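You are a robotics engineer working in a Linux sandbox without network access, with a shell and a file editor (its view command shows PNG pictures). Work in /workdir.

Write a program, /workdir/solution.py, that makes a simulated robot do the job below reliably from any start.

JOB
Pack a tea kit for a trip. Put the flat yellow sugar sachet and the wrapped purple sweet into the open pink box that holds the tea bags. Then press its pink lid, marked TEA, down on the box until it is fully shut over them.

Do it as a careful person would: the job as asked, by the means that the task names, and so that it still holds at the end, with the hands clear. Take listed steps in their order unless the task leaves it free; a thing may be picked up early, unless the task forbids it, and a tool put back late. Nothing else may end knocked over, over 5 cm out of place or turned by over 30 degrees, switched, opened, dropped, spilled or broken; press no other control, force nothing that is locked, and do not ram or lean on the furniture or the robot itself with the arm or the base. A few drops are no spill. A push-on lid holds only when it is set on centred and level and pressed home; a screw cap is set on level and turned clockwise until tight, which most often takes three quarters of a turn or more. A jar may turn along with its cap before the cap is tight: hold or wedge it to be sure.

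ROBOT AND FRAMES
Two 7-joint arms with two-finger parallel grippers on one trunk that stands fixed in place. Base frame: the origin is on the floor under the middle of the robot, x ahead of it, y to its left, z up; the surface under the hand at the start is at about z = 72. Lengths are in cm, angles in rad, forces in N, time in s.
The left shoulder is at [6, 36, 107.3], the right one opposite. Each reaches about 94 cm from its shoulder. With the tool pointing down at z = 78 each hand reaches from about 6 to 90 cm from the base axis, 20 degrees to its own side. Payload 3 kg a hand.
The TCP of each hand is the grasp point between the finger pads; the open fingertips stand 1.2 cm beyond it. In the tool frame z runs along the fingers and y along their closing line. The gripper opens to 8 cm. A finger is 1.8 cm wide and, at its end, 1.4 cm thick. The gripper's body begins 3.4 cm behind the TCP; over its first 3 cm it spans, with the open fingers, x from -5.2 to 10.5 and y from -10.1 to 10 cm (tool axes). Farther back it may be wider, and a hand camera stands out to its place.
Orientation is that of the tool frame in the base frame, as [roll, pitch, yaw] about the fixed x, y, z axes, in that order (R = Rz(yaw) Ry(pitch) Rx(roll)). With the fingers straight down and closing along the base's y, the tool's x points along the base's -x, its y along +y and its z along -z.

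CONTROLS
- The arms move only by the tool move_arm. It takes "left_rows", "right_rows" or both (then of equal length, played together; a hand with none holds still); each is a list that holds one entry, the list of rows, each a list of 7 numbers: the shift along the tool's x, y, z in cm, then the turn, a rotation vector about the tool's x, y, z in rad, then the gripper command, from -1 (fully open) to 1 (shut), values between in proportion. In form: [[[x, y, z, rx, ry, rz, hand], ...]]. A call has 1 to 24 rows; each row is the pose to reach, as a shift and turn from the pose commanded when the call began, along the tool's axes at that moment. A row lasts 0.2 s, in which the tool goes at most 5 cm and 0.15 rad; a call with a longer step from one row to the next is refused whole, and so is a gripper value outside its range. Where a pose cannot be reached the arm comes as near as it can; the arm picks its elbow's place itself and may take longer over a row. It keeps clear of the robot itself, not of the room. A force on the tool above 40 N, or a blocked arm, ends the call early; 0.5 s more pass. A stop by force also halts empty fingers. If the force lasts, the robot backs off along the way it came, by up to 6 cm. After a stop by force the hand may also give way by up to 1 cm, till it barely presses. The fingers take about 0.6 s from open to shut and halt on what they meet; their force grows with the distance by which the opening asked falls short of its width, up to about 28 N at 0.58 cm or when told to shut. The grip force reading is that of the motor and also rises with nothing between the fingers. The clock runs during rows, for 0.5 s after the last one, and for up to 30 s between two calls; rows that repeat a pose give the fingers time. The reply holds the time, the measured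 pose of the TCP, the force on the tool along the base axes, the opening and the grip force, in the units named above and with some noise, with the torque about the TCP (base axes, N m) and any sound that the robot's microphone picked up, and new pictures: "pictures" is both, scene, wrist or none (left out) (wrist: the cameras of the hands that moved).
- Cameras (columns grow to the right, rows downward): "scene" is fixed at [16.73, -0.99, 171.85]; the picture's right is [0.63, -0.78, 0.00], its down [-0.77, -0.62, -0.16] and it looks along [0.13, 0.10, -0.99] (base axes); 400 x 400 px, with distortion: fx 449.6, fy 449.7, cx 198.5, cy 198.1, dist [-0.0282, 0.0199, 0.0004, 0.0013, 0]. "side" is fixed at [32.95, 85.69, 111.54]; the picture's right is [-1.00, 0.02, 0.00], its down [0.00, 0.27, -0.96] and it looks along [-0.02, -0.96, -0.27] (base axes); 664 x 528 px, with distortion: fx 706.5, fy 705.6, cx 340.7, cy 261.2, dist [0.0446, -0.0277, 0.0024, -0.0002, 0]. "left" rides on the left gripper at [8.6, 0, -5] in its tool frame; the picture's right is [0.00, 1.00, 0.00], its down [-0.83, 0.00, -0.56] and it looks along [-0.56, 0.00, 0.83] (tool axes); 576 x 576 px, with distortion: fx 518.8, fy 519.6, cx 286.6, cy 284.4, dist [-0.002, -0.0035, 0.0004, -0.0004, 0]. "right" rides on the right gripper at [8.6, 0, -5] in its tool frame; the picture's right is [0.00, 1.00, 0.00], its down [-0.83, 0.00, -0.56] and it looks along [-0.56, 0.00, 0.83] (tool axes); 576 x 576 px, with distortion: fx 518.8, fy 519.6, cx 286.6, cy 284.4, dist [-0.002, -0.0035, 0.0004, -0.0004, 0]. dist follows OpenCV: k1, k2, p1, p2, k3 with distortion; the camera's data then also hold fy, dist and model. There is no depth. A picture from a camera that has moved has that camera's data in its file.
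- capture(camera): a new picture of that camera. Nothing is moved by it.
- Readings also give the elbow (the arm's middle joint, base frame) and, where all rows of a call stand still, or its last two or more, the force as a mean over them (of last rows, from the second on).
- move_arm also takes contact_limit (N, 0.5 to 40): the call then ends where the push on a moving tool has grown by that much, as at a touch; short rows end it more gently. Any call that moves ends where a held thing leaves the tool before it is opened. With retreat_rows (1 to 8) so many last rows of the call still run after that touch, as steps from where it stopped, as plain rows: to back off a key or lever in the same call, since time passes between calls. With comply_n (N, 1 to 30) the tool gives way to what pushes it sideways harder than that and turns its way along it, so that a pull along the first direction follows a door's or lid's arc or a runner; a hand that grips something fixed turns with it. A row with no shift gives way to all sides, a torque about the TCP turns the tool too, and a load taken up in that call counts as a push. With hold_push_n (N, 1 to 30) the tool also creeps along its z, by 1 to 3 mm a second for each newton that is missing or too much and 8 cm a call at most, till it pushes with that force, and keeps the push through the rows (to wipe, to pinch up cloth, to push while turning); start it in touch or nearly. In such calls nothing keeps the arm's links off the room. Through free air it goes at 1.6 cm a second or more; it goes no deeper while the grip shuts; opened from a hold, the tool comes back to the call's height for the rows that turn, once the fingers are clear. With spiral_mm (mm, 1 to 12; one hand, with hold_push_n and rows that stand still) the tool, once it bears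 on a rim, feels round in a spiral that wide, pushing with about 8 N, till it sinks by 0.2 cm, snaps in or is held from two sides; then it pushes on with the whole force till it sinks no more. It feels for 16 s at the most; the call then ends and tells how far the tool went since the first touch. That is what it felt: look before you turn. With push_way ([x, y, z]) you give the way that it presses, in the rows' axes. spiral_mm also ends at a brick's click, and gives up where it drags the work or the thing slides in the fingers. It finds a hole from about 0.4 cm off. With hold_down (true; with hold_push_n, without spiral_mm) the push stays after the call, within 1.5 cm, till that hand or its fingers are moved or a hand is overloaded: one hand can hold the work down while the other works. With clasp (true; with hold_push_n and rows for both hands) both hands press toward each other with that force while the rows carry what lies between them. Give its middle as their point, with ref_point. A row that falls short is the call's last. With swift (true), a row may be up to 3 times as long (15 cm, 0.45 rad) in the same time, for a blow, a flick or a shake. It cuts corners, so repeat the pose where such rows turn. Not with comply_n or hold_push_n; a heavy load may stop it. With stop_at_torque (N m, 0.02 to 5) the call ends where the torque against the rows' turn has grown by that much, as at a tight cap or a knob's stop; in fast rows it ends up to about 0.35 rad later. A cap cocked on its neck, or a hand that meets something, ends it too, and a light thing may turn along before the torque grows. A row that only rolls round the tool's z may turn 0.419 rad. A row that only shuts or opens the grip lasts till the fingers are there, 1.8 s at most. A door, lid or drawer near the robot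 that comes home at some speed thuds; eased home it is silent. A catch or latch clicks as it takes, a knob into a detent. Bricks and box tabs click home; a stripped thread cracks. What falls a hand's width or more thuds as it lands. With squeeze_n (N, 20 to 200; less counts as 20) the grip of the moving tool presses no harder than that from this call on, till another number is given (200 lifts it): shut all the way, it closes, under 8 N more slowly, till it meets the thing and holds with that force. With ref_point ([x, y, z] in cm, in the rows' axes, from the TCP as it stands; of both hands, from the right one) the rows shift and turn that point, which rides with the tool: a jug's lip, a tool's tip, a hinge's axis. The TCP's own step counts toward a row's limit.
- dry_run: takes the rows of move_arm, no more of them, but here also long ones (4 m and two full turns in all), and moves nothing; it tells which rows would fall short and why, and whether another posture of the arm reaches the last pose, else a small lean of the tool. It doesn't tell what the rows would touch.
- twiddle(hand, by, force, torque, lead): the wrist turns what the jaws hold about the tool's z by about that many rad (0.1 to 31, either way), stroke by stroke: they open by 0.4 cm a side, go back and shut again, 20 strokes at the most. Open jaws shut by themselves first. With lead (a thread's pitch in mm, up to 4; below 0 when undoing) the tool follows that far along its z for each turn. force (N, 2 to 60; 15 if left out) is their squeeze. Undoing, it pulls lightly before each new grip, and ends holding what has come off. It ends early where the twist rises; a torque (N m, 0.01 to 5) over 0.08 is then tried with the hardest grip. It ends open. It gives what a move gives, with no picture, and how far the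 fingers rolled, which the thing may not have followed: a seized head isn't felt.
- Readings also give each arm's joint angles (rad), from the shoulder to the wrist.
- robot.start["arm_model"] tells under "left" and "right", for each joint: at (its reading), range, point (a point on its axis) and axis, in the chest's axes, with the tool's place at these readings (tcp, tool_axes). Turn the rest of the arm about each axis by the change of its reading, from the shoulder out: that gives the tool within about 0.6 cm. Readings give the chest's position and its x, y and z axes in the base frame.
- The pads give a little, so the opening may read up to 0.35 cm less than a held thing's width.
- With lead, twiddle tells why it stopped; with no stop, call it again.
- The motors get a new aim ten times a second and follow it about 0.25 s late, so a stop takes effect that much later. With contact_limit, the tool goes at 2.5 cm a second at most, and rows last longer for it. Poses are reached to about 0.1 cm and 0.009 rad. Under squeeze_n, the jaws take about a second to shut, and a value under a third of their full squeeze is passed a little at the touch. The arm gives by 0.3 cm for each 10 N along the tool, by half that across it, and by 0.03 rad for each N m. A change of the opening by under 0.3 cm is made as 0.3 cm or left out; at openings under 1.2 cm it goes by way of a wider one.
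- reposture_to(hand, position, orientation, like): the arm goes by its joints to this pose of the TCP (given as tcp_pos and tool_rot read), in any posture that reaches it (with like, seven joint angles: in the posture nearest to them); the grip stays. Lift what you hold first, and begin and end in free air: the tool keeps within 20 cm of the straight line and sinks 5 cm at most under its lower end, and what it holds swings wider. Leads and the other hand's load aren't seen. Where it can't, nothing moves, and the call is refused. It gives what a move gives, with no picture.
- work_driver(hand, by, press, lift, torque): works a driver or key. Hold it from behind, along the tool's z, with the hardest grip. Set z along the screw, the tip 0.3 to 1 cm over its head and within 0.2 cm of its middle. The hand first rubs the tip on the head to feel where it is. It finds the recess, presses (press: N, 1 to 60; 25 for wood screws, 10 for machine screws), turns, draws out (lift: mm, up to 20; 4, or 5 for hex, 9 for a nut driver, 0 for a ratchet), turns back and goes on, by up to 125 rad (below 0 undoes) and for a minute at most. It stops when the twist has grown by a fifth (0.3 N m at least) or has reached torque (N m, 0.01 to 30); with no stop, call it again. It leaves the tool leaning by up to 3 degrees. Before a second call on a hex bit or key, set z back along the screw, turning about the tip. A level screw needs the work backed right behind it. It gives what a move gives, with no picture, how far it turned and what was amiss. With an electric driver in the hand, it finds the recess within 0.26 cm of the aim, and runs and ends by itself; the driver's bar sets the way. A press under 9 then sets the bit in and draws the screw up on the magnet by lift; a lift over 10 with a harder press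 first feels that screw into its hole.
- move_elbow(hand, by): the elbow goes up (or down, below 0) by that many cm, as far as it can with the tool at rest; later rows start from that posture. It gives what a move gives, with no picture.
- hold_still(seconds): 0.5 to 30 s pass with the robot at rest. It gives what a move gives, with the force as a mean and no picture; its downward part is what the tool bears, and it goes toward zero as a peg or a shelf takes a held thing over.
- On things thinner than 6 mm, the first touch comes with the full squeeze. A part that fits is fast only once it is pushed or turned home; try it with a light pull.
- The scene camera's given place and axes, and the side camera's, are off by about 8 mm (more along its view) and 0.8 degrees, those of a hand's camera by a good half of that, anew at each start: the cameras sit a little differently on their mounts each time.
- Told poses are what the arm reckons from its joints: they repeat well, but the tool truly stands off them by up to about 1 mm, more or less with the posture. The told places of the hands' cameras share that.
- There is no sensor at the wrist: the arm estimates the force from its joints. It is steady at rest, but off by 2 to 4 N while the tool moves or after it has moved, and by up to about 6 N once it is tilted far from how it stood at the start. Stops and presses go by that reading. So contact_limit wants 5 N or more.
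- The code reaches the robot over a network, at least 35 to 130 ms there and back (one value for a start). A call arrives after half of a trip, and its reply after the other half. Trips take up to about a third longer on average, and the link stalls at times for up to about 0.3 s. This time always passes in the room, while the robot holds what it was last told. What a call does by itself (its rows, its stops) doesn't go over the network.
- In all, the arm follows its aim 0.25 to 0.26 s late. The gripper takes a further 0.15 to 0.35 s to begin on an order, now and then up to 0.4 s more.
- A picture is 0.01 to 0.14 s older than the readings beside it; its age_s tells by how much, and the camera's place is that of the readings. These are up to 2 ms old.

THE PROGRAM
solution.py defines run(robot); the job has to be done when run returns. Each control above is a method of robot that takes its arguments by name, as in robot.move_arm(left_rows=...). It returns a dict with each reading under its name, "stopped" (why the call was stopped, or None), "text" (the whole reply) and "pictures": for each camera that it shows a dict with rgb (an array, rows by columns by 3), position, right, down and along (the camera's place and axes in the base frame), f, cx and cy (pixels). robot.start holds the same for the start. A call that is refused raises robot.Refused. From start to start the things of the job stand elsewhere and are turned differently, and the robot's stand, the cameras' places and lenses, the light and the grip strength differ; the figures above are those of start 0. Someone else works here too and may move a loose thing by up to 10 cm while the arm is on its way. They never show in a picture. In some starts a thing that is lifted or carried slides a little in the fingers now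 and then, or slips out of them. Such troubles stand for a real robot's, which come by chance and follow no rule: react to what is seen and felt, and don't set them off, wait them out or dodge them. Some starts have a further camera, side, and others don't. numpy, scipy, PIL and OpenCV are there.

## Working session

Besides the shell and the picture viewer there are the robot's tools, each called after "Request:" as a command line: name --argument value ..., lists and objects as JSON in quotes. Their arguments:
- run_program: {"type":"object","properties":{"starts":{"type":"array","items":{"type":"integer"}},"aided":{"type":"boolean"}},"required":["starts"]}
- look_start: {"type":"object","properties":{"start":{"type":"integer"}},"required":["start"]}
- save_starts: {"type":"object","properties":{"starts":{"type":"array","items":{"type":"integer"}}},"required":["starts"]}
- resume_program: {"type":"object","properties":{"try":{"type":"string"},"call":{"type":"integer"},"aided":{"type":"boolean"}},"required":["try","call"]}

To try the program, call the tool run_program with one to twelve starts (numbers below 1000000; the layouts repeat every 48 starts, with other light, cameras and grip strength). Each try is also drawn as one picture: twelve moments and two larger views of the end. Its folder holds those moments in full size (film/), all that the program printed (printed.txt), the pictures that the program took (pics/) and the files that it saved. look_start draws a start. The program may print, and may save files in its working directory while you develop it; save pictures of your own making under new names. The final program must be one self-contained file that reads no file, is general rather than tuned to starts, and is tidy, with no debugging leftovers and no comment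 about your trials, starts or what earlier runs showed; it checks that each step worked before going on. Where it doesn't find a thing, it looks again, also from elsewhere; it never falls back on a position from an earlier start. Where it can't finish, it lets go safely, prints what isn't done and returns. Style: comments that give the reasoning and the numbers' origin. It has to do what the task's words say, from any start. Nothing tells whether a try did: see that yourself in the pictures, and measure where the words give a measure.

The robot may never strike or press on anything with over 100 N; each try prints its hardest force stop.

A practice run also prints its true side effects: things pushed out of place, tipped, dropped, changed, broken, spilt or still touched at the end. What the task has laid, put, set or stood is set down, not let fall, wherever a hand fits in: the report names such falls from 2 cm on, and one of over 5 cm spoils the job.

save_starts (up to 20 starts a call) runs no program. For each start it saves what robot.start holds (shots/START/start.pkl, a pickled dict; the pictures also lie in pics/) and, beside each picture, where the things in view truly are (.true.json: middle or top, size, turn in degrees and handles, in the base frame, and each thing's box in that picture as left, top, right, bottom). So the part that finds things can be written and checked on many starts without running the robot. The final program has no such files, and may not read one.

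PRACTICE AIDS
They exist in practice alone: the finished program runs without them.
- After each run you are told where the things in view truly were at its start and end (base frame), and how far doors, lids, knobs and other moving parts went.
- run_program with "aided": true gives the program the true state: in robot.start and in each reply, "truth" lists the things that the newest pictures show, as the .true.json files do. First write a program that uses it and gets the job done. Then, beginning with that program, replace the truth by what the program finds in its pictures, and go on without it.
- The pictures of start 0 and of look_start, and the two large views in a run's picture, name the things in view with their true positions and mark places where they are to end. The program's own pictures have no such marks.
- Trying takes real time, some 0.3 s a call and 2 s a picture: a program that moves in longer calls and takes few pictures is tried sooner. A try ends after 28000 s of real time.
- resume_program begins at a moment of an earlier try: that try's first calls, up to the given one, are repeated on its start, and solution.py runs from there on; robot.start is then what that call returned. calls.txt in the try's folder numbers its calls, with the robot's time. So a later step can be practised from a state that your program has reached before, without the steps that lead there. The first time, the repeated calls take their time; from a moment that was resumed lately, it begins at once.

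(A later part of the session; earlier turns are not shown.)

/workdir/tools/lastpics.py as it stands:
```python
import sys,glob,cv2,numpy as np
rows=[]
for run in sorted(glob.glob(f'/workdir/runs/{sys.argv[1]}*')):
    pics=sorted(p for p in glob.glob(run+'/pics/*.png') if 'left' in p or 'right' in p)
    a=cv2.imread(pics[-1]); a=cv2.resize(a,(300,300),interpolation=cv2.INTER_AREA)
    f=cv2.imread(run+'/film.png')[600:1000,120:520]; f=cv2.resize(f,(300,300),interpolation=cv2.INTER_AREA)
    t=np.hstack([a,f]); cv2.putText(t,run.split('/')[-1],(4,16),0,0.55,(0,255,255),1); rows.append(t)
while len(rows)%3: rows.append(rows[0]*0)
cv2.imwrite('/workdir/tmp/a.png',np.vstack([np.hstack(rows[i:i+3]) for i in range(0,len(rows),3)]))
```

View /workdir/tmp/b.png

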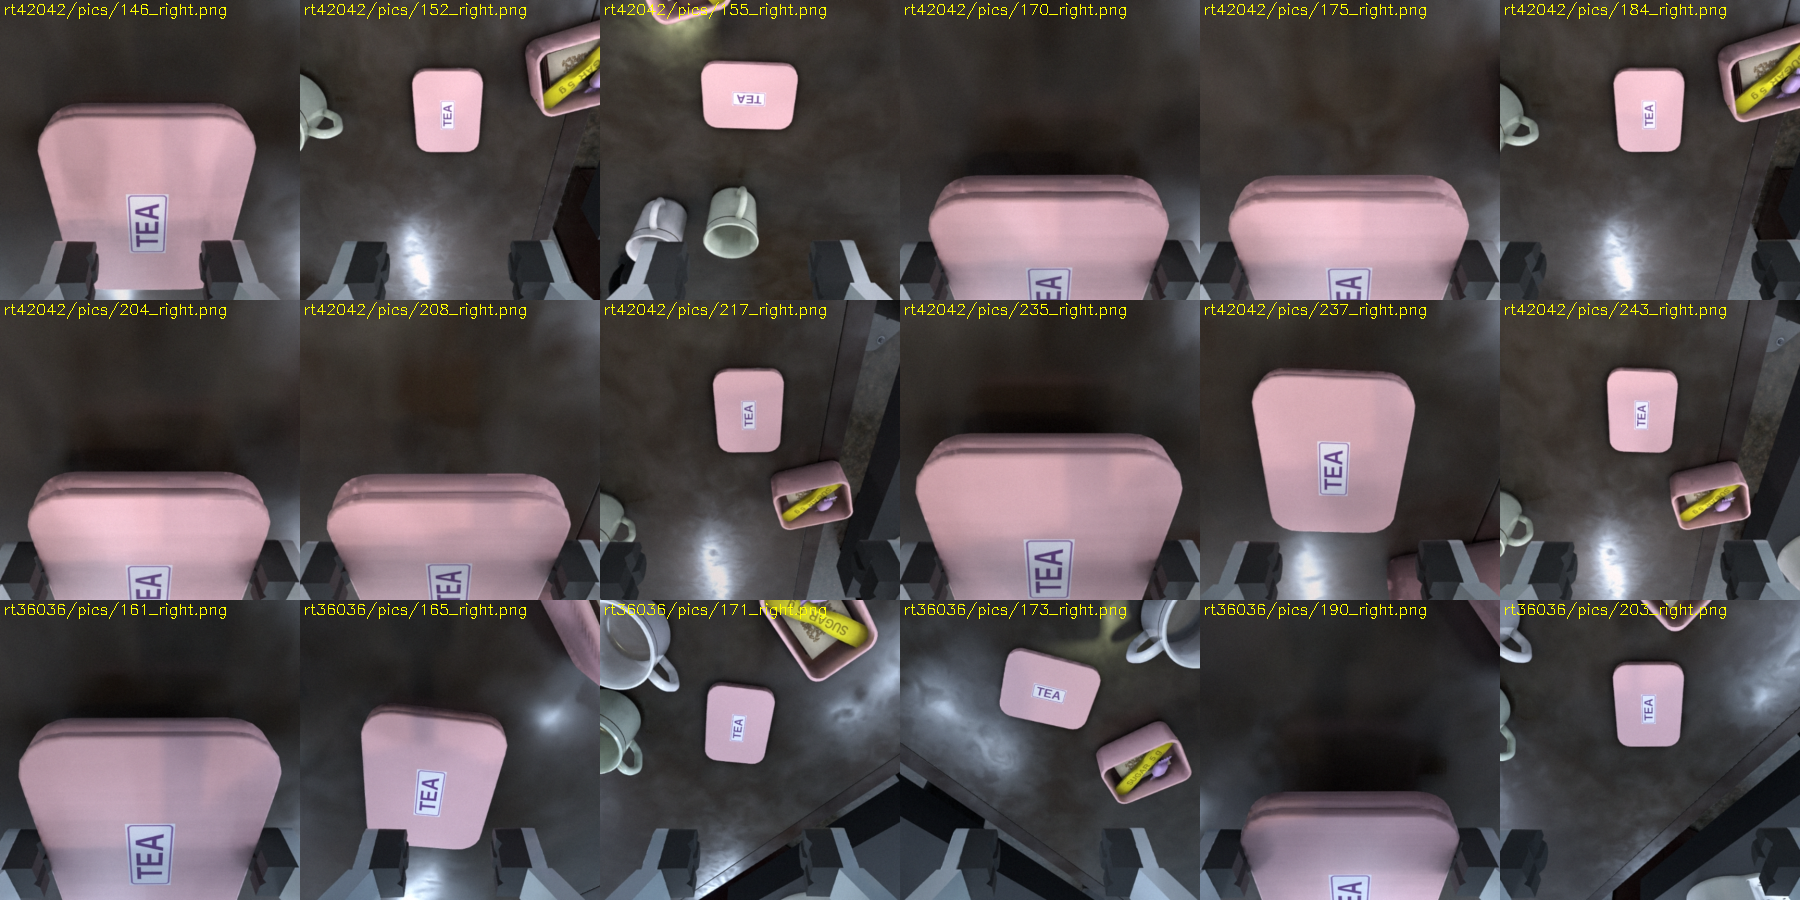

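Request:
run_program --starts '[43043,44044,45045,46046,47047,48048,49049,50050,51051,52052,53053,54054]'

```text
start 43043: the program ran to its end; ended at 302 s after 174 calls; force stops 0; side effects: none; picture: runs/064_start43043/film.png
truly, at the start (base frame, cm): yellow sugar sachet middle [45.0, -10.0, 72.3]; pink tea box top [42.6, 7.9, 72.3], turned -170.0 degrees; wrapped sweet middle [52.5, 18.4, 72.5], turned 153.0 degrees; pink tea box middle [42.6, 7.9, 74.3], turned -170.0 degrees; lid middle [75.0, -31.0, 93.0], turned -90.0 degrees; pink sugar box lid middle [66.5, -5.0, 76.5], turned 28.0 degrees; water bottle middle [75.0, -31.0, 82.6], turned -90.0 degrees; sponge middle [62.0, -28.0, 73.6]; pink sugar box middle [66.5, -5.0, 74.3], turned 28.0 degrees; gold-banded cup middle [59.2, 27.8, 75.5], turned 165.0 degrees; pink tea box lid middle [44.0, 29.0, 72.5], turned -90.0 degrees; gold-banded cup middle [61.6, 17.6, 75.5], turned 175.0 degrees; teaspoon middle [64.0, -41.0, 72.7], turned -1.0 degrees; kettle base contact middle [86.5, -8.0, 74.6], slid to -0.0 (shut 0.0, open 0.4); small paper scrap middle [75.4, 42.7, 72.1], its own corners [[74.9, 43.8, 72.1], [74.9, 41.6, 72.1], [75.9, 41.6, 72.1], [75.9, 43.8, 72.0]], 100% lying open; tea bag middle [42.6, 7.9, 74.4]
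truly, at the end (base frame, cm): yellow sugar sachet middle [42.4, 8.1, 75.1]; pink tea box top [42.4, 8.1, 72.3], turned -169.0 degrees; wrapped sweet middle [40.5, 8.9, 75.3], turned 63.0 degrees; pink tea box middle [42.4, 8.1, 74.3], turned -169.0 degrees; teaspoon middle [65.0, -46.0, 72.7], turned 3.0 degrees; teaspoon middle [64.0, -41.0, 72.7], turned -1.0 degrees
truly, parts that move: kettle base contact slides from 0 (shut) to 4 (open) mm: -0 at the start, -0 to -0 on the way, -0 at the end
Setback: the sweet has to be laid down and taken anew.
Done: the sachet and the sweet are in the tea box and its lid is shut.

start 44044: the program ran to its end; ended at 247 s after 138 calls; force stops 0; side effects: none; picture: runs/064_start44044/film.png
truly, at the start (base frame, cm): yellow sugar sachet middle [45.0, -10.0, 72.3]; pink tea box top [32.2, 21.4, 72.3], turned -10.0 degrees; wrapped sweet middle [46.7, 12.7, 72.5], turned -38.0 degrees; pink tea box middle [32.2, 21.4, 74.3], turned -10.0 degrees; gold-banded cup middle [59.2, 27.9, 75.5], turned 165.0 degrees; pink sugar box lid middle [66.5, -5.0, 76.5], turned 28.0 degrees; pink tea box lid middle [44.0, 29.0, 72.5], turned -90.0 degrees; pink sugar box middle [66.5, -5.0, 74.3], turned 28.0 degrees; small paper scrap middle [75.4, 42.7, 72.1], its own corners [[74.9, 43.8, 72.1], [74.9, 41.6, 72.1], [75.9, 41.6, 72.1], [75.9, 43.8, 72.0]], 100% lying open; gold-banded cup middle [61.6, 17.6, 75.5], turned 175.0 degrees; lid middle [75.0, -31.0, 93.0], turned -90.0 degrees; tea bag middle [32.2, 21.4, 74.4]; sponge middle [62.0, -28.0, 73.6]; black napkin holder middle [77.5, 11.5, 75.7], turned -140.0 degrees; water bottle middle [75.0, -31.0, 82.6], turned -90.0 degrees
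truly, at the end (base frame, cm): yellow sugar sachet middle [32.3, 21.4, 75.1]; pink tea box top [32.3, 21.4, 72.3], turned -10.0 degrees; wrapped sweet middle [33.8, 20.1, 75.3], turned -133.0 degrees; pink tea box middle [32.3, 21.4, 74.3], turned -10.0 degrees; teaspoon middle [65.0, -46.0, 72.7], turned 3.0 degrees; teaspoon middle [64.0, -41.0, 72.7], turned -1.0 degrees
Done: the sachet and the sweet are in the tea box and its lid is shut.

start 45045: the program ran to its end; ended at 246 s after 137 calls; force stops 0; side effects: none; picture: runs/064_start45045/film.png
truly, at the start (base frame, cm): yellow sugar sachet middle [45.0, -10.0, 72.3]; pink tea box top [33.5, 2.0, 72.3], turned 91.0 degrees; wrapped sweet middle [37.8, -22.5, 72.5], turned -45.0 degrees; pink tea box middle [33.5, 2.0, 74.3], turned 91.0 degrees; lid middle [75.0, -31.0, 93.0], turned -90.0 degrees; pink tea box lid middle [44.0, 29.0, 72.5], turned -90.0 degrees; gold-banded cup middle [59.2, 27.8, 75.5], turned 165.0 degrees; gold-banded cup middle [61.6, 17.6, 75.5], turned 175.0 degrees; water bottle middle [75.0, -31.0, 82.6], turned -90.0 degrees; sponge middle [62.0, -28.0, 73.6]; tea bag middle [33.5, 2.0, 74.4]; pink sugar box lid middle [66.5, -5.0, 76.5], turned 28.0 degrees; pink sugar box middle [66.5, -5.0, 74.3], turned 28.0 degrees; teaspoon middle [64.0, -41.0, 72.7], turned -1.0 degrees; black napkin holder middle [77.5, 11.5, 75.7], turned -140.0 degrees; black kettle base plug middle [92.3, -38.0, 80.5], turned -90.0 degrees
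truly, at the end (base frame, cm): yellow sugar sachet middle [33.4, 1.9, 75.2]; pink tea box top [33.5, 2.0, 72.3], turned 91.0 degrees; wrapped sweet middle [32.4, 0.0, 75.3], turned -22.0 degrees; pink tea box middle [33.5, 2.0, 74.3], turned 91.0 degrees; teaspoon middle [65.0, -46.0, 72.7], turned 3.0 degrees
truly, parts that move: kettle base contact slides from 0 (shut) to 4 (open) mm: -0 at the start, -0 to -0 on the way, -0 at the end
Done: the sachet and the sweet are in the tea box and its lid is shut.

start 46046: the program ran to its end; ended at 248 s after 147 calls; force stops 0; side effects: none; picture: runs/064_start46046/film.png
truly, at the start (base frame, cm): yellow sugar sachet middle [40.0, -10.0, 72.3]; pink tea box top [27.9, 12.9, 72.3], turned -109.0 degrees; wrapped sweet middle [34.5, 2.7, 72.5], turned 61.0 degrees; pink tea box middle [27.9, 12.9, 74.3], turned -109.0 degrees; pink sugar box lid middle [61.5, -5.0, 76.5], turned 28.0 degrees; pink tea box lid middle [39.0, 29.0, 72.5], turned -90.0 degrees; gold-banded cup middle [54.2, 27.9, 75.5], turned 165.0 degrees; gold-banded cup middle [56.6, 17.6, 75.5], turned 175.0 degrees; tea bag middle [27.9, 12.9, 74.4]; tea bag middle [27.9, 12.9, 73.6]; tea bag middle [27.9, 12.9, 72.8]; black napkin holder middle [72.5, 11.5, 75.7], turned -140.0 degrees; kettle base contact middle [81.5, -8.0, 74.6], slid to -0.0 (shut 0.0, open 0.4); water bottle middle [70.0, -31.0, 82.6], turned -90.0 degrees; black kettle base middle [81.5, -8.0, 73.2], turned -90.0 degrees; sponge middle [57.0, -28.0, 73.6]
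truly, at the end (base frame, cm): yellow sugar sachet middle [28.2, 12.8, 75.1]; pink tea box top [28.2, 12.8, 72.3], turned -109.0 degrees; wrapped sweet middle [26.6, 11.6, 75.4], turned 130.0 degrees; pink tea box middle [28.2, 12.8, 74.3], turned -109.0 degrees; teaspoon middle [60.0, -46.0, 72.7], turned 3.0 degrees; gold-banded cup middle [54.2, 27.9, 75.5], turned 165.0 degrees
truly, parts that move: kettle base contact slides from 0 (shut) to 4 (open) mm: -0 at the start, -0 to -0 on the way, -0 at the end
Done: the sachet and the sweet are in the tea box and its lid is shut.

start 47047: the program ran to its end; ended at 243 s after 136 calls; force stops 0; side effects: none; picture: runs/064_start47047/film.png
truly, at the start (base frame, cm): yellow sugar sachet middle [45.0, -15.0, 72.3]; pink tea box top [41.8, 11.7, 72.3], turned 5.0 degrees; wrapped sweet middle [30.2, -5.9, 72.5], turned -163.0 degrees; pink tea box middle [41.8, 11.7, 74.3], turned 5.0 degrees; pink sugar box lid middle [66.5, -10.0, 76.5], turned 28.0 degrees; gold-banded cup middle [59.2, 22.8, 75.5], turned 165.0 degrees; pink sugar box middle [66.5, -10.0, 74.3], turned 28.0 degrees; sponge middle [62.0, -33.0, 73.6]; water bottle middle [75.0, -36.0, 82.6], turned -90.0 degrees; pink tea box lid middle [44.0, 24.0, 72.5], turned -90.0 degrees; gold-banded cup middle [61.6, 12.6, 75.5], turned 175.0 degrees; tea bag middle [41.8, 11.7, 74.4]; small paper scrap middle [75.4, 37.7, 72.1], its own corners [[74.9, 38.8, 72.1], [74.9, 36.6, 72.1], [75.9, 36.6, 72.1], [75.9, 38.8, 72.0]], 100% lying open; tea bag middle [41.8, 11.7, 73.6]; tea bag middle [41.8, 11.7, 72.8]
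truly, at the end (base frame, cm): yellow sugar sachet middle [41.7, 11.8, 75.0]; pink tea box top [41.8, 11.8, 72.3], turned 5.0 degrees; wrapped sweet middle [40.0, 12.7, 75.4], turned -116.0 degrees; pink tea box middle [41.8, 11.8, 74.3], turned 5.0 degrees; teaspoon middle [65.0, -51.0, 72.7], turned 3.0 degrees; teaspoon middle [64.0, -46.0, 72.7], turned -1.0 degrees; sponge middle [62.0, -33.0, 73.6]
Done: the sachet and the sweet are in the tea box and its lid is shut.

start 48048: the program ran to its end; ended at 233 s after 136 calls; force stops 0; side effects: none; picture: runs/064_start48048/film.png
truly, at the start (base frame, cm): yellow sugar sachet middle [40.0, -10.0, 72.3]; pink tea box top [26.7, 1.6, 72.3], turned -101.0 degrees; wrapped sweet middle [53.4, -12.4, 72.5], turned -89.0 degrees; pink tea box middle [26.7, 1.6, 74.3], turned -101.0 degrees; water bottle middle [70.0, -31.0, 82.6], turned -90.0 degrees; pink sugar box lid middle [61.5, -5.0, 76.5], turned 28.0 degrees; sponge middle [57.0, -28.0, 73.6]; gold-banded cup middle [54.2, 27.8, 75.5], turned 165.0 degrees; pink sugar box middle [61.5, -5.0, 74.3], turned 28.0 degrees; gold-banded cup middle [56.6, 17.6, 75.5], turned 175.0 degrees; pink tea box lid middle [39.0, 29.0, 72.5], turned -90.0 degrees; kettle base contact middle [81.5, -8.0, 74.6], slid to -0.0 (shut 0.0, open 0.4); black kettle base middle [81.5, -8.0, 73.2], turned -90.0 degrees; black kettle base cord middle [82.4, -29.6, 72.9]; small paper scrap middle [70.4, 42.7, 72.1], its own corners [[69.9, 43.8, 72.1], [69.9, 41.6, 72.1], [70.9, 41.6, 72.1], [70.9, 43.8, 72.0]], 100% lying open; black napkin holder middle [72.5, 11.5, 75.7], turned -140.0 degrees
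truly, at the end (base frame, cm): yellow sugar sachet middle [26.6, 1.6, 75.0]; pink tea box top [26.7, 1.7, 72.3], turned -101.0 degrees; wrapped sweet middle [25.2, -0.5, 75.0], turned -50.0 degrees; pink tea box middle [26.7, 1.7, 74.3], turned -101.0 degrees; teaspoon middle [60.0, -46.0, 72.7], turned 3.0 degrees; gold-banded cup middle [54.2, 27.8, 75.5], turned 165.0 degrees
truly, parts that move: kettle base contact slides from 0 (shut) to 4 (open) mm: -0 at the start, -0 to -0 on the way, -0 at the end
Done: the sachet and the sweet are in the tea box and its lid is shut.

start 49049: the program ran to its end; ended at 238 s after 135 calls; force stops 0; side effects: none; picture: runs/064_start49049/film.png
truly, at the start (base frame, cm): yellow sugar sachet middle [45.0, -15.0, 72.3]; pink tea box top [54.4, 1.9, 72.3], turned 78.0 degrees; wrapped sweet middle [39.4, 6.5, 72.5], turned 76.0 degrees; pink tea box middle [54.4, 1.9, 74.3], turned 78.0 degrees; gold-banded cup middle [59.2, 22.8, 75.5], turned 165.0 degrees; lid middle [75.0, -36.0, 93.0], turned -90.0 degrees; pink tea box lid middle [44.0, 24.0, 72.5], turned -90.0 degrees; gold-banded cup middle [61.6, 12.6, 75.5], turned 175.0 degrees; pink sugar box lid middle [66.5, -10.0, 76.5], turned 28.0 degrees; tea bag middle [54.4, 1.9, 74.4]; tea bag middle [54.4, 1.9, 73.6]; sponge middle [62.0, -33.0, 73.6]; tea bag middle [54.4, 1.9, 72.8]; water bottle middle [75.0, -36.0, 82.6], turned -90.0 degrees; pink sugar box middle [66.5, -10.0, 74.3], turned 28.0 degrees; black napkin holder middle [77.5, 6.5, 75.7], turned -140.0 degrees
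truly, at the end (base frame, cm): yellow sugar sachet middle [54.4, 1.8, 75.1]; pink tea box top [54.4, 1.9, 72.3], turned 78.0 degrees; wrapped sweet middle [53.0, 0.5, 75.4], turned 139.0 degrees; pink tea box middle [54.4, 1.9, 74.3], turned 78.0 degrees; teaspoon middle [65.0, -51.0, 72.7], turned 3.0 degrees; teaspoon middle [64.0, -46.0, 72.7], turned -1.0 degrees; sponge middle [62.0, -33.0, 73.6]
truly, parts that move: kettle base contact slides from 0 (shut) to 4 (open) mm: -0 at the start, -0 to -0 on the way, -0 at the end
Done: the sachet and the sweet are in the tea box and its lid is shut.

start 50050: the program ran to its end; ended at 242 s after 136 calls; force stops 0; side effects: none; picture: runs/064_start50050/film.png
truly, at the start (base frame, cm): yellow sugar sachet middle [45.0, -15.0, 72.3]; pink tea box top [39.0, 11.2, 72.3], turned 162.0 degrees; wrapped sweet middle [28.9, -11.0, 72.5], turned -83.0 degrees; pink tea box middle [39.0, 11.2, 74.3], turned 162.0 degrees; pink sugar box lid middle [66.5, -10.0, 76.5], turned 28.0 degrees; pink sugar box middle [66.5, -10.0, 74.3], turned 28.0 degrees; water bottle middle [75.0, -36.0, 82.6], turned -90.0 degrees; gold-banded cup middle [59.2, 22.8, 75.5], turned 165.0 degrees; sponge middle [62.0, -33.0, 73.6]; pink tea box lid middle [44.0, 24.0, 72.5], turned -90.0 degrees; kettle base contact middle [86.5, -13.0, 74.6], slid to -0.0 (shut 0.0, open 0.4); gold-banded cup middle [61.6, 12.6, 75.5], turned 175.0 degrees; black kettle base middle [86.5, -13.0, 73.2], turned -90.0 degrees; tea bag middle [39.0, 11.2, 74.4]; tea bag middle [39.0, 11.2, 73.6]; small paper scrap middle [75.4, 37.7, 72.1], its own corners [[74.9, 38.8, 72.1], [74.9, 36.6, 72.1], [75.9, 36.6, 72.1],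 [75.9, 38.8, 72.0]], 100% lying open
truly, at the end (base frame, cm): yellow sugar sachet middle [38.9, 10.9, 75.0]; pink tea box top [38.9, 10.9, 72.3], turned 161.0 degrees; wrapped sweet middle [40.1, 9.3, 75.4], turned -138.0 degrees; pink tea box middle [38.9, 10.9, 74.3], turned 161.0 degrees; teaspoon middle [65.0, -51.0, 72.7], turned 3.0 degrees; teaspoon middle [64.0, -46.0, 72.7], turned -1.0 degrees; sponge middle [62.0, -33.0, 73.6]
truly, parts that move: kettle base contact slides from 0 (shut) to 4 (open) mm: -0 at the start, -0 to -0 on the way, -0 at the end
Done: the sachet and the sweet are in the tea box and its lid is shut.

start 51051: the program ran to its end; ended at 251 s after 139 calls; force stops 0; side effects: none; picture: runs/064_start51051/film.png
truly, at the start (base frame, cm): yellow sugar sachet middle [45.0, -5.0, 72.3]; pink tea box top [34.9, 11.2, 72.3], turned 174.0 degrees; wrapped sweet middle [39.2, -13.4, 72.5], turned -125.0 degrees; pink tea box middle [34.9, 11.2, 74.3], turned 174.0 degrees; lid middle [75.0, -26.0, 93.0], turned -90.0 degrees; pink sugar box lid middle [66.5, 0.0, 76.5], turned 28.0 degrees; sponge middle [62.0, -23.0, 73.6]; pink tea box lid middle [44.0, 34.0, 72.5], turned -90.0 degrees; gold-banded cup middle [59.2, 32.8, 75.5], turned 165.0 degrees; pink sugar box middle [66.5, 0.0, 74.3], turned 28.0 degrees; gold-banded cup middle [61.6, 22.6, 75.5], turned 175.0 degrees; tea bag middle [34.9, 11.2, 74.4]; water bottle middle [75.0, -26.0, 82.6], turned -90.0 degrees; tea bag middle [34.9, 11.2, 73.6]; tea bag middle [34.9, 11.2, 72.8]; teaspoon middle [64.0, -36.0, 72.7], turned -1.0 degrees
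truly, at the end (base frame, cm): yellow sugar sachet middle [35.0, 11.4, 75.0]; wrapped sweet middle [36.7, 10.2, 75.3], turned -128.0 degrees; pink tea box middle [35.0, 11.5, 74.3], turned 174.0 degrees; gold-banded cup middle [59.2, 32.8, 75.5], turned 165.0 degrees
truly, parts that move: kettle base contact slides from 0 (shut) to 4 (open) mm: -0 at the start, -0 to -0 on the way, -0 at the end
Done: the sachet and the sweet are in the tea box and its lid is shut.

start 52052: the program ran to its end; ended at 253 s after 157 calls; force stops 0; side effects: none; picture: runs/064_start52052/film.png
truly, at the start (base frame, cm): yellow sugar sachet middle [35.0, -5.0, 72.3]; pink tea box top [23.8, 21.3, 72.3], turned -69.0 degrees; wrapped sweet middle [43.6, -5.9, 72.5], turned -57.0 degrees; pink tea box middle [23.8, 21.3, 74.3], turned -69.0 degrees; pink sugar box lid middle [56.5, 0.0, 76.5], turned 28.0 degrees; pink sugar box middle [56.5, 0.0, 74.3], turned 28.0 degrees; pink tea box lid middle [34.0, 34.0, 72.5], turned -90.0 degrees; gold-banded cup middle [49.2, 32.8, 75.5], turned 165.0 degrees; lid middle [65.0, -26.0, 93.0], turned -90.0 degrees; gold-banded cup middle [51.6, 22.6, 75.5], turned 175.0 degrees; black napkin holder middle [67.5, 16.5, 75.7], turned -140.0 degrees; sponge middle [52.0, -23.0, 73.6]; tea bag middle [23.8, 21.3, 74.4]; water bottle middle [65.0, -26.0, 82.6], turned -90.0 degrees; tea bag middle [23.8, 21.3, 73.6]; kettle base contact middle [76.5, -3.0, 74.6], slid to -0.0 (shut 0.0, open 0.4)
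truly, at the end (base frame, cm): yellow sugar sachet middle [23.8, 21.3, 75.1]; pink tea box top [23.8, 21.3, 72.3], turned -69.0 degrees; wrapped sweet middle [23.5, 19.1, 75.3], turned -8.0 degrees; pink tea box middle [23.8, 21.3, 74.3], turned -69.0 degrees; gold-banded cup middle [49.2, 32.8, 75.5], turned 165.0 degrees; small paper scrap middle [65.4, 47.7, 72.1], its own corners [[64.9, 48.8, 72.1], [64.9, 46.6, 72.1], [65.9, 46.6, 72.1], [65.9, 48.8, 72.0]], 100% lying open; teaspoon middle [54.0, -36.0, 72.7], turned -1.0 degrees; lid middle [65.0, -26.0, 93.0], turned -90.0 degrees
truly, parts that move: kettle base contact slides from 0 (shut) to 4 (open) mm: -0 at the start, -0 to -0 on the way, -0 at the end
Done: the sachet and the sweet are in the tea box and its lid is shut.

start 53053: the program ran to its end; ended at 280 s after 162 calls; force stops 0; side effects: none; picture: runs/064_start53053/film.png
truly, at the start (base frame, cm): yellow sugar sachet middle [55.0, -15.0, 72.3]; pink tea box top [60.5, -3.4, 72.3], turned -10.0 degrees; wrapped sweet middle [54.2, -27.3, 72.5], turned 98.0 degrees; pink tea box middle [60.5, -3.4, 74.3], turned -10.0 degrees; gold-banded cup middle [69.2, 22.9, 75.5], turned 165.0 degrees; pink tea box lid middle [54.0, 24.0, 72.5], turned -90.0 degrees; lid middle [85.0, -36.0, 93.0], turned -90.0 degrees; gold-banded cup middle [71.6, 12.6, 75.5], turned 175.0 degrees; sponge middle [72.0, -33.0, 73.6]; tea bag middle [60.5, -3.4, 74.4]; water bottle middle [85.0, -36.0, 82.6], turned -90.0 degrees; teaspoon middle [74.0, -46.0, 72.7], turned -1.0 degrees; black napkin holder middle [87.5, 6.5, 75.7], turned -140.0 degrees; small paper scrap middle [85.4, 37.7, 72.1], its own corners [[84.9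, 38.8, 72.1], [84.9, 36.6, 72.1], [85.9, 36.6, 72.1], [85.9, 38.8, 72.0]], 100% lying open; teaspoon middle [75.0, -51.0, 72.7], turned 3.0 degrees; pink sugar box lid middle [76.5, -10.0, 76.5], turned 28.0 degrees
truly, at the end (base frame, cm): yellow sugar sachet middle [60.5, -3.5, 75.1]; pink tea box top [60.5, -3.5, 72.3], turned -10.0 degrees; wrapped sweet middle [62.1, -4.9, 75.3], turned 56.0 degrees; pink tea box middle [60.5, -3.5, 74.3], turned -10.0 degrees
truly, parts that move: kettle base contact slides from 0 (shut) to 4 (open) mm: -0 at the start, -0 to -0 on the way, -0 at the end
Done: the sachet and the sweet are in the tea box and its lid is shut.

start 54054: the program ran to its end; ended at 246 s after 136 calls; force stops 0; side effects: none; picture: runs/064_start54054/film.png
truly, at the start (base frame, cm): yellow sugar sachet middle [40.0, -10.0, 72.3]; pink tea box top [27.6, 16.5, 72.3], turned -110.0 degrees; wrapped sweet middle [25.8, -10.2, 72.5], turned 31.0 degrees; pink tea box middle [27.6, 16.5, 74.3], turned -110.0 degrees; gold-banded cup middle [54.2, 27.9, 75.5], turned 165.0 degrees; pink tea box lid middle [39.0, 29.0, 72.5], turned -90.0 degrees; pink sugar box lid middle [61.5, -5.0, 76.5], turned 28.0 degrees; gold-banded cup middle [56.6, 17.6, 75.5], turned 175.0 degrees; pink sugar box middle [61.5, -5.0, 74.3], turned 28.0 degrees; small paper scrap middle [70.4, 42.7, 72.1], its own corners [[69.9, 43.8, 72.1], [69.9, 41.6, 72.1], [70.9, 41.6, 72.1], [70.9, 43.8, 72.0]], 100% lying open; tea bag middle [27.6, 16.5, 74.4]; black napkin holder middle [72.5, 11.5, 75.7], turned -140.0 degrees; sponge middle [57.0, -28.0, 73.6]; water bottle middle [70.0, -31.0, 82.6], turned -90.0 degrees; kettle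 base contact middle [81.5, -8.0, 74.6], slid to -0.0 (shut 0.0, open 0.4)
truly, at the end (base frame, cm): yellow sugar sachet middle [27.6, 16.5, 75.1]; pink tea box top [27.6, 16.5, 72.3], turned -110.0 degrees; wrapped sweet middle [26.0, 15.3, 75.4], turned 129.0 degrees; pink tea box middle [27.6, 16.5, 74.3], turned -110.0 degrees; teaspoon middle [60.0, -46.0, 72.7], turned 3.0 degrees; teaspoon middle [59.0, -41.0, 72.7], turned -1.0 degrees; lid middle [70.0, -31.0, 93.0], turned -90.0 degrees; gold-banded cup middle [54.2, 27.9, 75.5], turned 165.0 degrees
truly, parts that move: kettle base contact slides from 0 (shut) to 4 (open) mm: -0 at the start, -0 to -0 on the way, -0 at the end
Done: the sachet and the sweet are in the tea box and its lid is shut.
```

```bash
cd /workdir && python3 tools/lastpics.py 064 && for d in runs/064_*; do echo "$d: $(tail -11 $d/calls.txt | awk '{printf "%s ", $2}')"; done
echo; for d in runs/06[1-4]_*; do cmp -s $d/solution.py solution.py || echo "DIFFERS $d"; done
echo "done: $(grep -l '^Done' runs/06[1-4]_*/printed.txt | wc -l)"; cat runs/06[1-4]_*/printed.txt | grep Setback | sed 's/row [0-9]*/row N/; s/left arm\|right arm/arm/; s/(left hand)\|(right hand)//' | sort | uniq -c
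echo "tries with slip: $(grep -l 'left the tool' runs/06[1-4]_*/printed.txt | wc -l)"; echo "tries with regrasp: $(grep -l 'laid down' runs/06[1-4]_*/printed.txt | wc -l)"
grep -nE 'open\(|pickle|truth|imwrite|import os|dbg' solution.py; python3 -m pyflakes solution.py 2>/dev/null; python3 -m py_compile solution.py && echo compiles
```

```text
runs/064_start43043: 282.8 288.0 288.7 292.1 293.1 294.1 295.2 296.0 296.7 298.5 302.4 
runs/064_start44044: 225.3 230.8 231.5 236.5 237.8 238.8 239.9 240.7 241.4 243.1 246.9 
runs/064_start45045: 225.4 230.4 231.2 235.4 236.6 237.8 239.0 239.8 240.6 242.3 245.6 
runs/064_start46046: 225.0 230.0 230.8 235.7 236.9 238.1 239.2 240.0 240.8 242.6 247.5 
runs/064_start47047: 223.5 228.6 229.4 232.8 234.0 235.2 236.4 237.4 238.2 239.9 243.4 
runs/064_start48048: 212.3 217.4 218.1 222.4 223.5 224.7 225.8 226.6 227.3 229.1 233.1 
runs/064_start49049: 217.3 222.4 223.1 228.1 229.1 230.2 231.4 232.2 232.9 234.8 237.7 
runs/064_start50050: 222.0 227.0 227.7 231.8 232.8 234.0 235.1 235.9 236.7 238.5 241.9 
runs/064_start51051: 232.3 236.7 237.5 240.5 241.7 242.8 244.0 244.8 245.6 247.2 251.0 
runs/064_start52052: 231.2 236.6 237.4 242.4 243.4 244.6 245.8 246.6 247.4 249.3 253.4 
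runs/064_start53053: 258.9 264.3 265.1 270.1 271.2 272.4 273.6 274.3 275.1 276.7 279.6 
runs/064_start54054: 223.7 228.7 229.5 234.1 235.3 236.3 237.5 238.3 239.1 241.0 245.8 

done: 48
      6 Setback: the arm was stopped: stopped in row N : the held thing left the tool; the commanded pose is now the measured one.
      6 Setback: the lid has to be laid down and taken anew.
      2 Setback: the lid in view belongs to another box.
      4 Setback: the sweet has to be laid down and taken anew.
tries with slip: 5
tries with regrasp: 8
compiles
```

View /workdir/tmp/a.png

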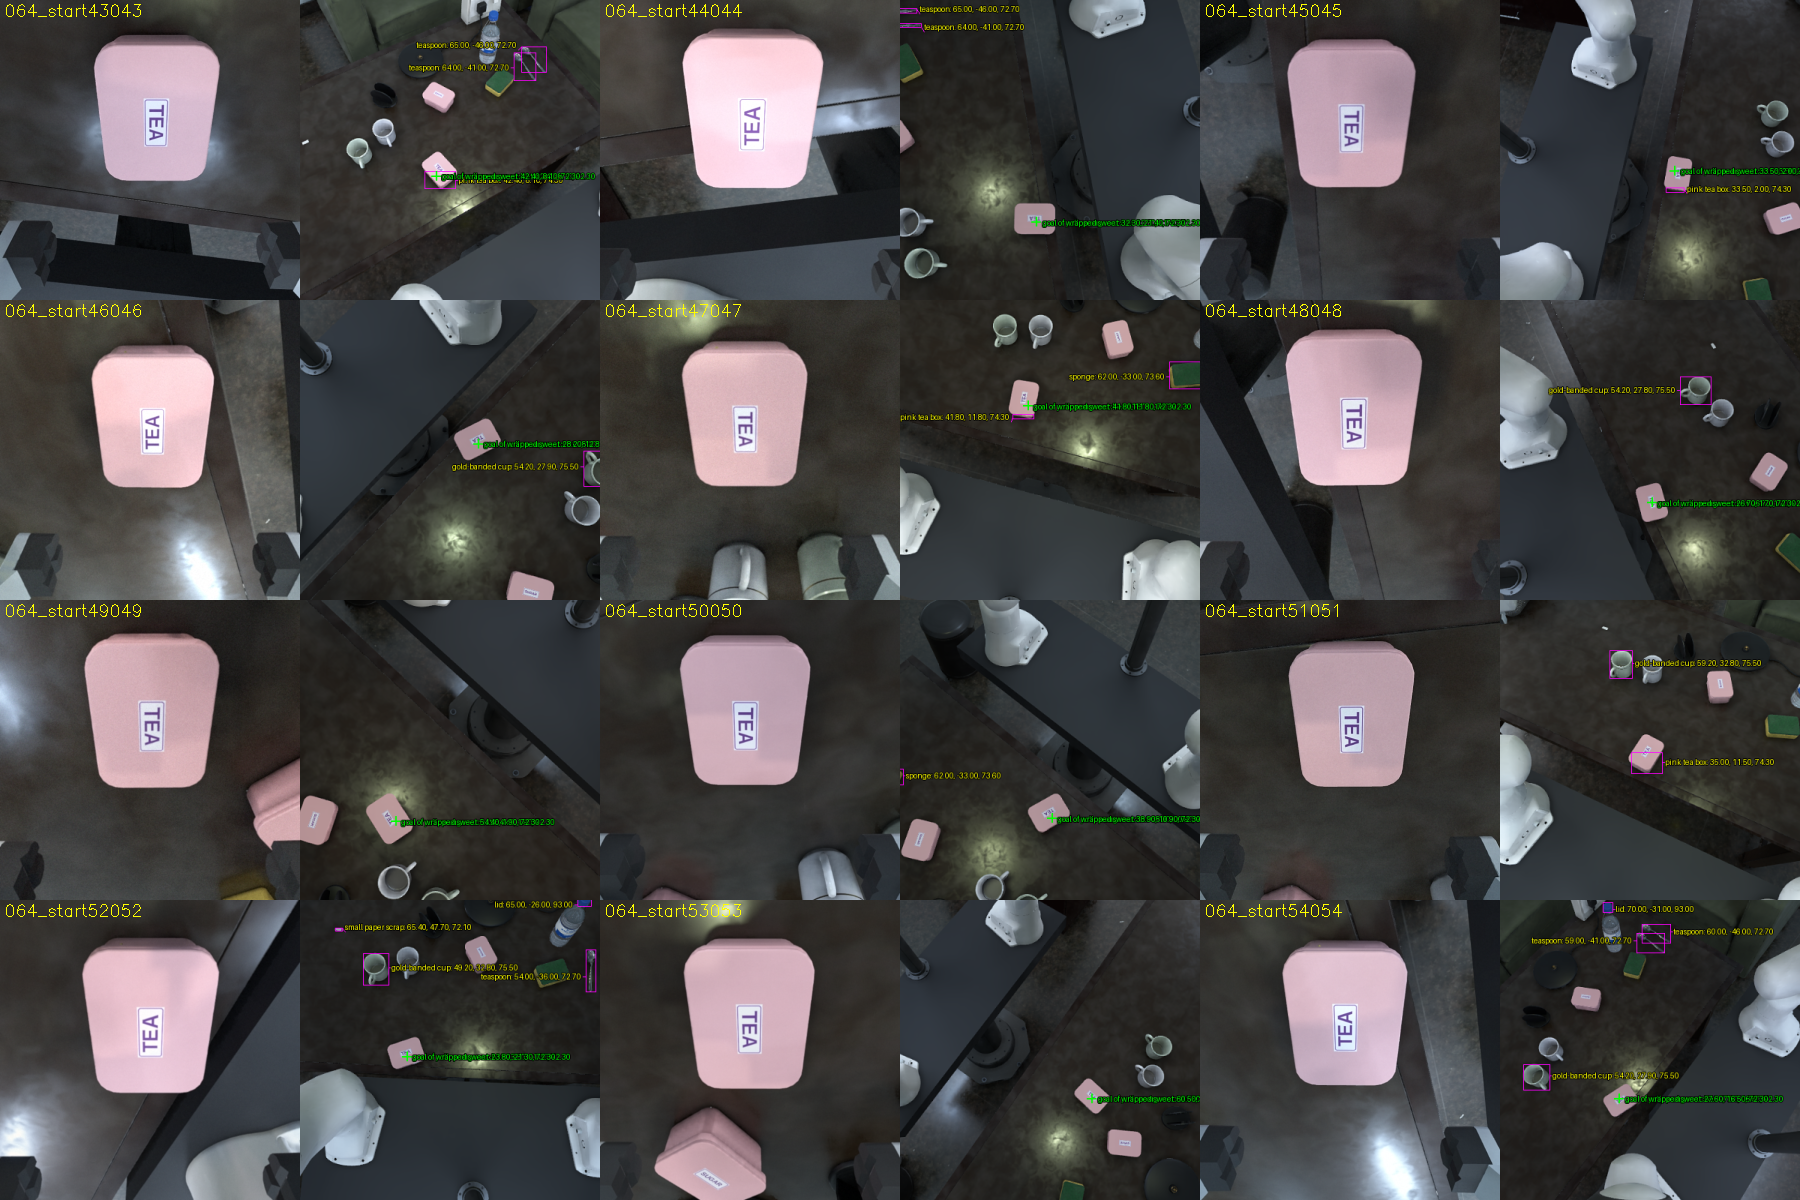

